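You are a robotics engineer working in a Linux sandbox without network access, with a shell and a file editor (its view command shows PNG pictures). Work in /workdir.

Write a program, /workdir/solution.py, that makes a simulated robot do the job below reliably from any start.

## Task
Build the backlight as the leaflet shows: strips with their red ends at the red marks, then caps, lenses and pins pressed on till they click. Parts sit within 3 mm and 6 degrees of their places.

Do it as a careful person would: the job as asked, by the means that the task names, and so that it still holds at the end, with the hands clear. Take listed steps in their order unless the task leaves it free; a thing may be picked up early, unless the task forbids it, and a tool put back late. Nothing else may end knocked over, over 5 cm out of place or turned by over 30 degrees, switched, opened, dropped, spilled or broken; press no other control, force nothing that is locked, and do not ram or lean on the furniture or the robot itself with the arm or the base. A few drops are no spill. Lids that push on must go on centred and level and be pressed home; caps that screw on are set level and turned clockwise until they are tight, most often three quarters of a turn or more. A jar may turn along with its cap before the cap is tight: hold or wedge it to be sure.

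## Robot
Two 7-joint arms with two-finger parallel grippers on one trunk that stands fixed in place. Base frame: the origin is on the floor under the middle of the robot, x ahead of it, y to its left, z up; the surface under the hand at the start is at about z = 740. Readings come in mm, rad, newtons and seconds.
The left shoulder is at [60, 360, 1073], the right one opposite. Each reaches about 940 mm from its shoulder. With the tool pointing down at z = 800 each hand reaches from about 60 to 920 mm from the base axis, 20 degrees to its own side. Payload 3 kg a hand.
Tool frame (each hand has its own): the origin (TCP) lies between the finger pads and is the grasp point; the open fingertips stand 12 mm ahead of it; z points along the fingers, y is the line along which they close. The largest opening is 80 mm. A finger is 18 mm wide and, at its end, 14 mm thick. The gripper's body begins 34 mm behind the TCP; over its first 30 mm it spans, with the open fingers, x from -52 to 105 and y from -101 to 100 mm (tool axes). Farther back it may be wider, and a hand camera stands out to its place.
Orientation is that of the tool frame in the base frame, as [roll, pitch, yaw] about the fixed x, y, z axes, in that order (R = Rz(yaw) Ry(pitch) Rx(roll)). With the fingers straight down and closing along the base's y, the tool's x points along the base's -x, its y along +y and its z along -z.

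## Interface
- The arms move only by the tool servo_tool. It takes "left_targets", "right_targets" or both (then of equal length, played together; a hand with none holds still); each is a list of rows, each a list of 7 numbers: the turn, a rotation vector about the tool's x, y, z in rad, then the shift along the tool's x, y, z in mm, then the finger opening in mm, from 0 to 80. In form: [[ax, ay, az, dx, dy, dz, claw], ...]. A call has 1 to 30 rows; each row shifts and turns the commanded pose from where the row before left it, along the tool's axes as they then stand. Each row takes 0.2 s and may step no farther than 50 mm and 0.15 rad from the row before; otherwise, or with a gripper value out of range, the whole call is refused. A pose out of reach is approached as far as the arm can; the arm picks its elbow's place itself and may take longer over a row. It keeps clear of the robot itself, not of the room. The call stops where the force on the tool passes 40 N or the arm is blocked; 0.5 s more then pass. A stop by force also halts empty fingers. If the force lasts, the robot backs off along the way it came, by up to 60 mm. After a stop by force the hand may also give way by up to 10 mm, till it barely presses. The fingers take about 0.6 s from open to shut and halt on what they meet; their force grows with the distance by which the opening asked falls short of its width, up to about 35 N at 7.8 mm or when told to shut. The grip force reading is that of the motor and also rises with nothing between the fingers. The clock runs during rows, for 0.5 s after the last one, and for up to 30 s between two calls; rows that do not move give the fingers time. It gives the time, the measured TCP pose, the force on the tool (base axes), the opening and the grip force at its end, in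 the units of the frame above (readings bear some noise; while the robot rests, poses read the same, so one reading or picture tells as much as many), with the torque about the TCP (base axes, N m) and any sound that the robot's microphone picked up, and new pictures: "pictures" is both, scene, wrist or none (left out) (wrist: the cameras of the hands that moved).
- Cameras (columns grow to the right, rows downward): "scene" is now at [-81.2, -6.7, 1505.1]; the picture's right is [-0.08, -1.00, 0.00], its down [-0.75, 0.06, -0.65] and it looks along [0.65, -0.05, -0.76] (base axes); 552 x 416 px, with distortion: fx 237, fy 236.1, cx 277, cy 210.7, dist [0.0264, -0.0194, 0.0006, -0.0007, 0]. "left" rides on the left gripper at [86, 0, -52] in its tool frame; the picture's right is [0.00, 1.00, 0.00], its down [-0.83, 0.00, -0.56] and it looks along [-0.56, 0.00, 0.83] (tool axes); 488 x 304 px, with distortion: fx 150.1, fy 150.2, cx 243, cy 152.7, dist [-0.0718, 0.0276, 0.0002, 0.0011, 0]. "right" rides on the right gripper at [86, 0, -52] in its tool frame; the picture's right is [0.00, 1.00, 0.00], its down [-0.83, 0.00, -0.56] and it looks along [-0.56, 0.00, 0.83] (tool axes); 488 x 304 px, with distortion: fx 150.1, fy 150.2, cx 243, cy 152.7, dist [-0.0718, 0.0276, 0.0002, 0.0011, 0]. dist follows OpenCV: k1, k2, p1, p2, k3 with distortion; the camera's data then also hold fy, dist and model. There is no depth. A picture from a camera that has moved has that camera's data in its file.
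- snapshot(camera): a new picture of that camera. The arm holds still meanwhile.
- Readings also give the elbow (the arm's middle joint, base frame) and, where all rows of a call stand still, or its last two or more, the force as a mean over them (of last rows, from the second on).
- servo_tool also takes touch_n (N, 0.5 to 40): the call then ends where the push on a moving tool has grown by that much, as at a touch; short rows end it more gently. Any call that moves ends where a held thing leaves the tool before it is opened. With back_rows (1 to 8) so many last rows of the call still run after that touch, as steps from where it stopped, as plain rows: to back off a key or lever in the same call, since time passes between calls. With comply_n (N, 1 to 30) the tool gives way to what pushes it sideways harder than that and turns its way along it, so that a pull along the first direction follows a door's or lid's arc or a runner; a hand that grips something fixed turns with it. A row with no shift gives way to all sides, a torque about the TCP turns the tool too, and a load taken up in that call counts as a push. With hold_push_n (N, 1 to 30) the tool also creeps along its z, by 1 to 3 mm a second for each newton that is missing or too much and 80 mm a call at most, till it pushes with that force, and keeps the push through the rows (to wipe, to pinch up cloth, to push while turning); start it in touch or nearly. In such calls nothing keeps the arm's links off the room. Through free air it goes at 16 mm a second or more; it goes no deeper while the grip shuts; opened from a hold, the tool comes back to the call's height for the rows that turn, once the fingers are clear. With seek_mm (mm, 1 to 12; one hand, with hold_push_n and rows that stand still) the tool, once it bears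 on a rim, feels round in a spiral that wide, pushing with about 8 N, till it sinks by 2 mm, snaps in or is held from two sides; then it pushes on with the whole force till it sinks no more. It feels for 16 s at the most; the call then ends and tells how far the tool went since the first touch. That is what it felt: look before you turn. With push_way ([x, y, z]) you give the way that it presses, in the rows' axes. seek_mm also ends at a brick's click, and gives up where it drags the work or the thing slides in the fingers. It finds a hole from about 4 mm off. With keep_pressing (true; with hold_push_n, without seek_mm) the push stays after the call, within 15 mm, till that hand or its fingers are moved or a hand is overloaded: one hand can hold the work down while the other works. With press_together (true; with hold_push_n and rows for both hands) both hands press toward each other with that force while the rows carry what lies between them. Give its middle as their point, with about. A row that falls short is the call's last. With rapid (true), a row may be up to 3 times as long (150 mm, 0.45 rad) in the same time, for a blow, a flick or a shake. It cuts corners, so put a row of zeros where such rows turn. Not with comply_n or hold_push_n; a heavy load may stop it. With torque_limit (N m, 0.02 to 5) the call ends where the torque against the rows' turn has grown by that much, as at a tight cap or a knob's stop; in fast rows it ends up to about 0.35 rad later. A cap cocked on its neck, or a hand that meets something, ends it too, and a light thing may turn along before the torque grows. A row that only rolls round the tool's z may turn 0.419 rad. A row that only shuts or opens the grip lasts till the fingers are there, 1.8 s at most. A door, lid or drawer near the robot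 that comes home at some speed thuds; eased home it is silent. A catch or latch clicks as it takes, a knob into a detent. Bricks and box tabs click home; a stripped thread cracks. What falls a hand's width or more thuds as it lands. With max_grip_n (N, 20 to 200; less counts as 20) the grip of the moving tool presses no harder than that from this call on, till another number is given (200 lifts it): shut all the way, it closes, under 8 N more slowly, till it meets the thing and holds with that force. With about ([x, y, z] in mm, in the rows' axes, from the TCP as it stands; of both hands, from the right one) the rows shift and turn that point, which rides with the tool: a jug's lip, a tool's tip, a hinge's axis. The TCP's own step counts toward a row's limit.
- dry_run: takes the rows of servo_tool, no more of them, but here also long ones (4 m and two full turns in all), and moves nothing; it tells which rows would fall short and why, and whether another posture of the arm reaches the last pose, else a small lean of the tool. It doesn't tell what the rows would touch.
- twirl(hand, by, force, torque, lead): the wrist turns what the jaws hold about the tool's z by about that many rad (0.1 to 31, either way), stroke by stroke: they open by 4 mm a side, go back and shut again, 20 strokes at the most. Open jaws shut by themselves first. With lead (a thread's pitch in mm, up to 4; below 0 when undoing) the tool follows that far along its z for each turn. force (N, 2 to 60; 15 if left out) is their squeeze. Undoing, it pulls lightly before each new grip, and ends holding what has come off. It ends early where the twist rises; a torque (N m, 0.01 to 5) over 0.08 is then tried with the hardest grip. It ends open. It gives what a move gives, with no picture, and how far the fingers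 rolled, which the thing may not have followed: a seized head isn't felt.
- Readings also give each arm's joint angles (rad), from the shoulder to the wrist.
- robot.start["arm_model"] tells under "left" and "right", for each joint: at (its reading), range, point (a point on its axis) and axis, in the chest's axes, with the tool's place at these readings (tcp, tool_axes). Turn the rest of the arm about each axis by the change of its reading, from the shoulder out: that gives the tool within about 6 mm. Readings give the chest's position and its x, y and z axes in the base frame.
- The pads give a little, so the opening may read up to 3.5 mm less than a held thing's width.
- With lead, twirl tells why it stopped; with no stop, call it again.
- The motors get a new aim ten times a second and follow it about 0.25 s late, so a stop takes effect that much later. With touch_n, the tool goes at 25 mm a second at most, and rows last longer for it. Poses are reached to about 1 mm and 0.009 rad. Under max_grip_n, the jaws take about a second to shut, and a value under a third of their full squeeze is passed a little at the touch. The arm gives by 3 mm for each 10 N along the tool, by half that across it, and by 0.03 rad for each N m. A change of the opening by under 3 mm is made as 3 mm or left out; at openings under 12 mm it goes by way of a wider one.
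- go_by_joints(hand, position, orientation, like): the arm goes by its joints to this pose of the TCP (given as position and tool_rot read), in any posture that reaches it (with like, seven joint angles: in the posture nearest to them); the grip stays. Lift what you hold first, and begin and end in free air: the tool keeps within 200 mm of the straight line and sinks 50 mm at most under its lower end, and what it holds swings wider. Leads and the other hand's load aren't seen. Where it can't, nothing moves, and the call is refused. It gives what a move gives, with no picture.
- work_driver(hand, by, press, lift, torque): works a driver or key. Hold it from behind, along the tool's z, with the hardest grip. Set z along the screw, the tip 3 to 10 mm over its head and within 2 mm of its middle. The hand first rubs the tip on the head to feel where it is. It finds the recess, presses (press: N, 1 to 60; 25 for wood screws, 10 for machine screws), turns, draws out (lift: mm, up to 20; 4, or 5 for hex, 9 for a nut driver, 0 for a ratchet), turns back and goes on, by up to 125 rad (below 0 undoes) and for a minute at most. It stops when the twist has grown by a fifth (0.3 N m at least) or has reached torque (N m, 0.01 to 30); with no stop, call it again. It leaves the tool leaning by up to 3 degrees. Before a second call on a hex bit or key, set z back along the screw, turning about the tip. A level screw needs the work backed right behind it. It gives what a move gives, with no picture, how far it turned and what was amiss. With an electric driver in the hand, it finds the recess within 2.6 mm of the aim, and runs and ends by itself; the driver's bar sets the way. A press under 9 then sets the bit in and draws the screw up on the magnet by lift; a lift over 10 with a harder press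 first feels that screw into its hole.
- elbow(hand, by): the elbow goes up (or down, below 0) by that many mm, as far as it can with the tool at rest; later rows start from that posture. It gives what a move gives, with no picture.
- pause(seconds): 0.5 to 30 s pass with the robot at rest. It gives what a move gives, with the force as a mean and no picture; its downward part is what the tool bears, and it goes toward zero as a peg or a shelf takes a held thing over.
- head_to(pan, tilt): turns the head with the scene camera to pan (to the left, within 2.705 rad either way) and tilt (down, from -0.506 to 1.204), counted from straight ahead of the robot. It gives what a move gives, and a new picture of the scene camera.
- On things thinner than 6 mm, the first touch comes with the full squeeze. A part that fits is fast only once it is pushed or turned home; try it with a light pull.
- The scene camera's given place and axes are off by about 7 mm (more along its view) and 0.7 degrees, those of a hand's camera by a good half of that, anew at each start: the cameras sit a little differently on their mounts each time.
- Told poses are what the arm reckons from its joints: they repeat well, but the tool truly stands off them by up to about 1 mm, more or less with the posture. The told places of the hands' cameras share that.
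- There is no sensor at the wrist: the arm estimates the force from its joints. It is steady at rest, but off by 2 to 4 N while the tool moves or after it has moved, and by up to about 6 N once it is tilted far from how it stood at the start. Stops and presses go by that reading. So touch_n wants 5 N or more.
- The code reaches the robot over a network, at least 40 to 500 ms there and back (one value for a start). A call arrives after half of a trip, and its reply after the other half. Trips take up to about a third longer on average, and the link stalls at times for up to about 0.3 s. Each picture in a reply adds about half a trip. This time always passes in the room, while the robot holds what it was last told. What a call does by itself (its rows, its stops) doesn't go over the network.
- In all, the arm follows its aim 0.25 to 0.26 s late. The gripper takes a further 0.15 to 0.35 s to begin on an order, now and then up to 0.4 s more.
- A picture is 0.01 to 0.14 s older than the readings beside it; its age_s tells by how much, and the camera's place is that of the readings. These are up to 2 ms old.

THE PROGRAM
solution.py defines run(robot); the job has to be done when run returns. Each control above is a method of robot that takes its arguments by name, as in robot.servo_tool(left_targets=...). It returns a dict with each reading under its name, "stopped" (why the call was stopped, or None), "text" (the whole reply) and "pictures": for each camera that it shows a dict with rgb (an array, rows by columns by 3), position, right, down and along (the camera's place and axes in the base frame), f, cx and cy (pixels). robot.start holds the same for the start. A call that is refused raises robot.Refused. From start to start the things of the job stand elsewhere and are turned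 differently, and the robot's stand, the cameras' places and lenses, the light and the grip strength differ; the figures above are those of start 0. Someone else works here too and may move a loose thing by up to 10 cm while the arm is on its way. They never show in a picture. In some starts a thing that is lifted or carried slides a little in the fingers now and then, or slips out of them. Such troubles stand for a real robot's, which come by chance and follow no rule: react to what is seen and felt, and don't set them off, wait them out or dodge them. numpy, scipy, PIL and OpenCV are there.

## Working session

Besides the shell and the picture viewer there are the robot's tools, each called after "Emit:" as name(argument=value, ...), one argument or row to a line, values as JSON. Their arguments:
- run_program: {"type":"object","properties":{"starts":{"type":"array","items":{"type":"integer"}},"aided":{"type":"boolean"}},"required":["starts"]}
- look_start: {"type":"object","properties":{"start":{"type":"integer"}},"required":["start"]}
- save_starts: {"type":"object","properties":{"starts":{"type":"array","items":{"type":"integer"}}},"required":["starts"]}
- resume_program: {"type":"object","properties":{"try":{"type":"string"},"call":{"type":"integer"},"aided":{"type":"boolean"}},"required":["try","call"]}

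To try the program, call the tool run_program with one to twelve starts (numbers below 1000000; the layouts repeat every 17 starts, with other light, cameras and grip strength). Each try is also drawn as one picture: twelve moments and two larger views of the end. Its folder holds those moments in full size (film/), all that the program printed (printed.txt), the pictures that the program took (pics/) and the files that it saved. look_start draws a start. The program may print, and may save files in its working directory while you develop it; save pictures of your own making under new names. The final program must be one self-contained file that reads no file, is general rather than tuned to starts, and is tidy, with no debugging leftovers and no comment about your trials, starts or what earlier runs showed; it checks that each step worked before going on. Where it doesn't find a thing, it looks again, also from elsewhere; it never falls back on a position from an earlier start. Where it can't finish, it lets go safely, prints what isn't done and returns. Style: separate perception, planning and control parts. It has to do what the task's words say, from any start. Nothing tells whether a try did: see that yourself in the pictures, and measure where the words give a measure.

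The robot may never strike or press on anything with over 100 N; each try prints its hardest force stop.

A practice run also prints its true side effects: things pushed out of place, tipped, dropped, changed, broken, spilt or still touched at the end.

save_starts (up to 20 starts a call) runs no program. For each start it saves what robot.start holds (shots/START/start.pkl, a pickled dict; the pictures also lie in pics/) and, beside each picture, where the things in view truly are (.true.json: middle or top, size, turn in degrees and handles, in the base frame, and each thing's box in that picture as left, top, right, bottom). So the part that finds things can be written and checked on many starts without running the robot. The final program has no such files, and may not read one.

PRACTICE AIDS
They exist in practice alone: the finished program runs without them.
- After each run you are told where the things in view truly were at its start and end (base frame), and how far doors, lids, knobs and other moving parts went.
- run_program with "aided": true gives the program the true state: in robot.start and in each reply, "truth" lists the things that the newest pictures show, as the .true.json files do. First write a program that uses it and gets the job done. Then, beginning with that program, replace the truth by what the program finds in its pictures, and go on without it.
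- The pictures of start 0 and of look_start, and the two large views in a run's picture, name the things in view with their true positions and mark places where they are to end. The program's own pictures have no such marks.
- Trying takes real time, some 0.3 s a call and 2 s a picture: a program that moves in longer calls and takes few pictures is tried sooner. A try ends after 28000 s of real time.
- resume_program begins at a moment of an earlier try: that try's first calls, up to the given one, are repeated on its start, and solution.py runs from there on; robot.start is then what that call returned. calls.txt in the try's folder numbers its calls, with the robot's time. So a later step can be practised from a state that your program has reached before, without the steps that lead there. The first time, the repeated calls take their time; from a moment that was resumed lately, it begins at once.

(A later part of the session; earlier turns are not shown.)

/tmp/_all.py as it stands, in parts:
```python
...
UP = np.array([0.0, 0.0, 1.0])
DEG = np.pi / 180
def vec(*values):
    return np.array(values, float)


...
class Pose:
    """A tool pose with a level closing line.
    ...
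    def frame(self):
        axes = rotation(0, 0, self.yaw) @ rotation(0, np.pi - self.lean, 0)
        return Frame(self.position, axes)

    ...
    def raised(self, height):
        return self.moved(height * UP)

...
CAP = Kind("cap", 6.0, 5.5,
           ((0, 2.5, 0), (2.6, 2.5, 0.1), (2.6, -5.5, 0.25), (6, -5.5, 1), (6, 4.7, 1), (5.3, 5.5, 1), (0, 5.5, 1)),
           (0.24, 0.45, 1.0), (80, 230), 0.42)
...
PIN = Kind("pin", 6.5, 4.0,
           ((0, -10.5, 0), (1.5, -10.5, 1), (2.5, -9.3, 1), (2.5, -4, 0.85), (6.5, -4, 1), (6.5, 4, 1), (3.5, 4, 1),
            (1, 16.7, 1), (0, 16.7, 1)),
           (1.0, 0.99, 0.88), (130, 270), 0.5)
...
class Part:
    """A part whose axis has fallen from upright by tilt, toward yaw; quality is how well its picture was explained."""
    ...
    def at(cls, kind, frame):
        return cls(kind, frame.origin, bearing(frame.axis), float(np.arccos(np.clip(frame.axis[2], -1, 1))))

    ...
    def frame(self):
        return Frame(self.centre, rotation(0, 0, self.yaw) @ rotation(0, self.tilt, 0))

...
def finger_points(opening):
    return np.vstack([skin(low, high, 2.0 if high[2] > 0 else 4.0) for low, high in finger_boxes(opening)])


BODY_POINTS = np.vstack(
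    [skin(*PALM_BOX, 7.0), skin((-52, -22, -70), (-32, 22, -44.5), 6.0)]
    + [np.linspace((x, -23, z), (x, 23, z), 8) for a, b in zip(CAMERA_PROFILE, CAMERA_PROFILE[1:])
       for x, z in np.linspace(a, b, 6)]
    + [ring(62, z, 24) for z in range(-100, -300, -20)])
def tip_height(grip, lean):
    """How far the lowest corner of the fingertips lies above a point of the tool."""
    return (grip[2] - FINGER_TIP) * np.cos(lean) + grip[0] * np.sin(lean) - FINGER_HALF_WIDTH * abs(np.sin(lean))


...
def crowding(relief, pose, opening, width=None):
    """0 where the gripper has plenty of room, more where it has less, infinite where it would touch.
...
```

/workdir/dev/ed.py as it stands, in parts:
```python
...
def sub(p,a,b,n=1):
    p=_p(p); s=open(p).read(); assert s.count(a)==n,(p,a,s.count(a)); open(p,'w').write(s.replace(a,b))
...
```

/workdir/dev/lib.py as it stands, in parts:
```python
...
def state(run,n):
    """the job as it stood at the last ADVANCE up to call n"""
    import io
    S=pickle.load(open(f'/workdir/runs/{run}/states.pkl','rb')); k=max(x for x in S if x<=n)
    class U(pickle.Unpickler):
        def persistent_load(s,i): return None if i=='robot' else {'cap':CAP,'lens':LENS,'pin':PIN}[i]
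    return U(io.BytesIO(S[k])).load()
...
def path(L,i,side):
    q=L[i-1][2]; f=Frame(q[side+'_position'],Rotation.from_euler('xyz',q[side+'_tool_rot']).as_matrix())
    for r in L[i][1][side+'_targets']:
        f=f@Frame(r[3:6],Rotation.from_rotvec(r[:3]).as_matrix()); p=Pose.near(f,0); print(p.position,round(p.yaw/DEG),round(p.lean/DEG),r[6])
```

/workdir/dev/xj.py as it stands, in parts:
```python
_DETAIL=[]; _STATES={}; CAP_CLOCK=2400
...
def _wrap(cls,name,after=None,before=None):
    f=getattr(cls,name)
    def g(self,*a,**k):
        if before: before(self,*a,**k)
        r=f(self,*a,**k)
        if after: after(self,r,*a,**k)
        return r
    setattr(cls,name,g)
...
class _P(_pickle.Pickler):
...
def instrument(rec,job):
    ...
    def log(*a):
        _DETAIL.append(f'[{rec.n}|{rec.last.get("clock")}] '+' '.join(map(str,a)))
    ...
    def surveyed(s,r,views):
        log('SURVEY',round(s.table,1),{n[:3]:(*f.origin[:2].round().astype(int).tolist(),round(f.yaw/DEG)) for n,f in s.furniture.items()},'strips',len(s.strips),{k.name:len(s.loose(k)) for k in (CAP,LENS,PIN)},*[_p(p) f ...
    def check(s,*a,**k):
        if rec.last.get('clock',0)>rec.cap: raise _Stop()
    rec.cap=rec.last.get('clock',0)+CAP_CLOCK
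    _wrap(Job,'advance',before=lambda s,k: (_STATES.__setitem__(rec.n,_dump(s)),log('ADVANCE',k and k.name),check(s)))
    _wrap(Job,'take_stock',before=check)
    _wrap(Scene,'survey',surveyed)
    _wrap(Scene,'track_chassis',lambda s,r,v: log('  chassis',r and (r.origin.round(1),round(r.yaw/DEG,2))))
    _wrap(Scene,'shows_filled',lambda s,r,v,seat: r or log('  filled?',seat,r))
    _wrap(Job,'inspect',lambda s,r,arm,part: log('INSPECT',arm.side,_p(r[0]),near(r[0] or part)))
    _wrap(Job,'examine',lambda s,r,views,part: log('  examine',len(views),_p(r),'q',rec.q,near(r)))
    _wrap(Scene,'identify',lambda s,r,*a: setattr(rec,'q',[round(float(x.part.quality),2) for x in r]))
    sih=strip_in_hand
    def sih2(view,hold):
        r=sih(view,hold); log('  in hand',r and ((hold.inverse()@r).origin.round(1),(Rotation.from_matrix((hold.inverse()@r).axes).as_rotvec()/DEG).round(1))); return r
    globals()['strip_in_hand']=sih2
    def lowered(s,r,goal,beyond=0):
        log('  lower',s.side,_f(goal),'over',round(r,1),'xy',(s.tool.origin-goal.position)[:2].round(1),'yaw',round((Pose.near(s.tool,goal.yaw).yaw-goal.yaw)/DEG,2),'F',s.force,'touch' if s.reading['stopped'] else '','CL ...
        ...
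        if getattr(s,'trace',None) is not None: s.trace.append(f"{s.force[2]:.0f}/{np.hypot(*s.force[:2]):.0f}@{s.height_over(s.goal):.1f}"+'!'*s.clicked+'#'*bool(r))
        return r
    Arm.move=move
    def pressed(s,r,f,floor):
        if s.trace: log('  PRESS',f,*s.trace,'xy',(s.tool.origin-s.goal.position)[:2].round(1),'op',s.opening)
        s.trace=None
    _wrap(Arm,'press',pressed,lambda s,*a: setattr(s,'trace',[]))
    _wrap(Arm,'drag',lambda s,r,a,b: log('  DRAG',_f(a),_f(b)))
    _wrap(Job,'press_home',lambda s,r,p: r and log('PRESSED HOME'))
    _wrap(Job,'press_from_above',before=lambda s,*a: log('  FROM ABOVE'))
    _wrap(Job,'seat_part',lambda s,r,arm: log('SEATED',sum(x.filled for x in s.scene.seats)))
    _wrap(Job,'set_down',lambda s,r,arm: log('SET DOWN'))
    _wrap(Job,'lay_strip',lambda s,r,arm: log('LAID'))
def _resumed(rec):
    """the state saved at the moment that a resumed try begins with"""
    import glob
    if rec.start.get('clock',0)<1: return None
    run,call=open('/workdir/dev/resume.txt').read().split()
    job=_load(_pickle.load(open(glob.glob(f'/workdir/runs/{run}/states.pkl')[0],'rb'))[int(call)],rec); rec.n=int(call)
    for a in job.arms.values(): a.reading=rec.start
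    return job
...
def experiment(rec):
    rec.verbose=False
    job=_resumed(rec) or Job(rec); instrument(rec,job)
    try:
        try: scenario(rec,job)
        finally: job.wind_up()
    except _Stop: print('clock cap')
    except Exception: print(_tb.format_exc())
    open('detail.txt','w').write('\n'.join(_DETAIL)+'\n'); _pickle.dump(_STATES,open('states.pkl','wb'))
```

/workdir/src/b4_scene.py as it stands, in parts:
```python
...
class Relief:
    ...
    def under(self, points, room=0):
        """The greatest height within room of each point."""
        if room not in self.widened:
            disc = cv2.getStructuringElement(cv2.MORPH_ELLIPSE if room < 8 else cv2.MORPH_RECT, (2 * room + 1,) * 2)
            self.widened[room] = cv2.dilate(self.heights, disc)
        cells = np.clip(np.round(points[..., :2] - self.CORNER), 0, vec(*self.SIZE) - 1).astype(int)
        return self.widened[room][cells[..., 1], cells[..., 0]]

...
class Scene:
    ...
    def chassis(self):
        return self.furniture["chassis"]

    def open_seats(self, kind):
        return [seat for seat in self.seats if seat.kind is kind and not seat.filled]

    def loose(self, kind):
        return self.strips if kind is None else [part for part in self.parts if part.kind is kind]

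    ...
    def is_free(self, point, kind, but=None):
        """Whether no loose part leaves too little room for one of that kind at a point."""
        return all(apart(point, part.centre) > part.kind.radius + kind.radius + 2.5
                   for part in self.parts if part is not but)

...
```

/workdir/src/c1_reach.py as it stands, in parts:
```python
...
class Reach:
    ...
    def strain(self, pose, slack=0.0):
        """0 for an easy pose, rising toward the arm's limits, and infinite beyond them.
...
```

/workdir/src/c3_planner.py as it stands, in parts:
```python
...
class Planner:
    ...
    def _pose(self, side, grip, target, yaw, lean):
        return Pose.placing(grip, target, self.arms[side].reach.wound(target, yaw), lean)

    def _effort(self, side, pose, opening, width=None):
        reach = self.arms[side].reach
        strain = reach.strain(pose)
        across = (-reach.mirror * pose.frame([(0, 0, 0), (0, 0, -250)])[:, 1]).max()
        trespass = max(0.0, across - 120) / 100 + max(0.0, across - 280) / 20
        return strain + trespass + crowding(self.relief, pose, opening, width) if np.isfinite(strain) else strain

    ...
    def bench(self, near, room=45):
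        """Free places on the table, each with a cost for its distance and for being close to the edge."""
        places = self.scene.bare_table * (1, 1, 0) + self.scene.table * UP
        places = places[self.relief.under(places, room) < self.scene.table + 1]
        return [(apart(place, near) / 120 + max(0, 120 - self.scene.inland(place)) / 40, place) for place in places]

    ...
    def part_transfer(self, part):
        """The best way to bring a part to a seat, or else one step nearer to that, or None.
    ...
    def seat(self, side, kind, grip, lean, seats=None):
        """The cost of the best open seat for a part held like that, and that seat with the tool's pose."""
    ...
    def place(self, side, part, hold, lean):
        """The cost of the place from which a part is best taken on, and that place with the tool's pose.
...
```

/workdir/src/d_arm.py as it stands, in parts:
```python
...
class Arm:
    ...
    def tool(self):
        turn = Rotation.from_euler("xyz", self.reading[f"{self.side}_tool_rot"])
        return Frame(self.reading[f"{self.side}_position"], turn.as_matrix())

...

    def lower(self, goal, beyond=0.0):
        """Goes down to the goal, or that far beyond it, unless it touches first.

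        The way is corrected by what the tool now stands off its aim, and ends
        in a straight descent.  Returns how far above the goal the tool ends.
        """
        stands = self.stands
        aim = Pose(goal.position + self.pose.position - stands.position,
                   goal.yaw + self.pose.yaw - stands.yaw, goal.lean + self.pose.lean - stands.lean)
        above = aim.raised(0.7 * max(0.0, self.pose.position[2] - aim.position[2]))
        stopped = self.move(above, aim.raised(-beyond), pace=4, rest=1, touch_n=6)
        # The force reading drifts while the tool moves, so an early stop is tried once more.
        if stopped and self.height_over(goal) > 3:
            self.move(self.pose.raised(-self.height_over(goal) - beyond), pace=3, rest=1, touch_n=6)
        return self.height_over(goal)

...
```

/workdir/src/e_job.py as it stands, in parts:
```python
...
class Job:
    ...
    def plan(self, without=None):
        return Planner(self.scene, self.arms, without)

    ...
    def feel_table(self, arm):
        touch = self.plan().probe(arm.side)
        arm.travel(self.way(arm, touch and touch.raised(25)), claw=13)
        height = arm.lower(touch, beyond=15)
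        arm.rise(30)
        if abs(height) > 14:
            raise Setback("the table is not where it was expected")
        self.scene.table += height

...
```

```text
    if not self.persevere(lambda: self.advance(kind), lambda: len(self.scene.open_seats(kind)) < count):
                                  ~~~~~~~~~~~~^^^^^^
  File "solution.py", line 2606, in g
    r=f(self,*a,**k)
  File "solution.py", line 2176, in advance
    self.lay_strip(arm)
    ~~~~~~~~~~~~~~^^^^^
  File "solution.py", line 2606, in g
    r=f(self,*a,**k)
  File "solution.py", line 2375, in lay_strip
    self.track_chassis(view)
    ~~~~~~~~~~~~~~~~~~^^^^^^
  File "solution.py", line 2284, in track_chassis
    chassis = self.scene.track_chassis(view, 18)
  File "solution.py", line 2607, in g
    if after: after(self,r,*a,**k)
              ~~~~~^^^^^^^^^^^^^^^
TypeError: instrument.<locals>.<lambda>() takes 3 positional arguments but 4 were given

[38|164] wall 493 calls 38
```

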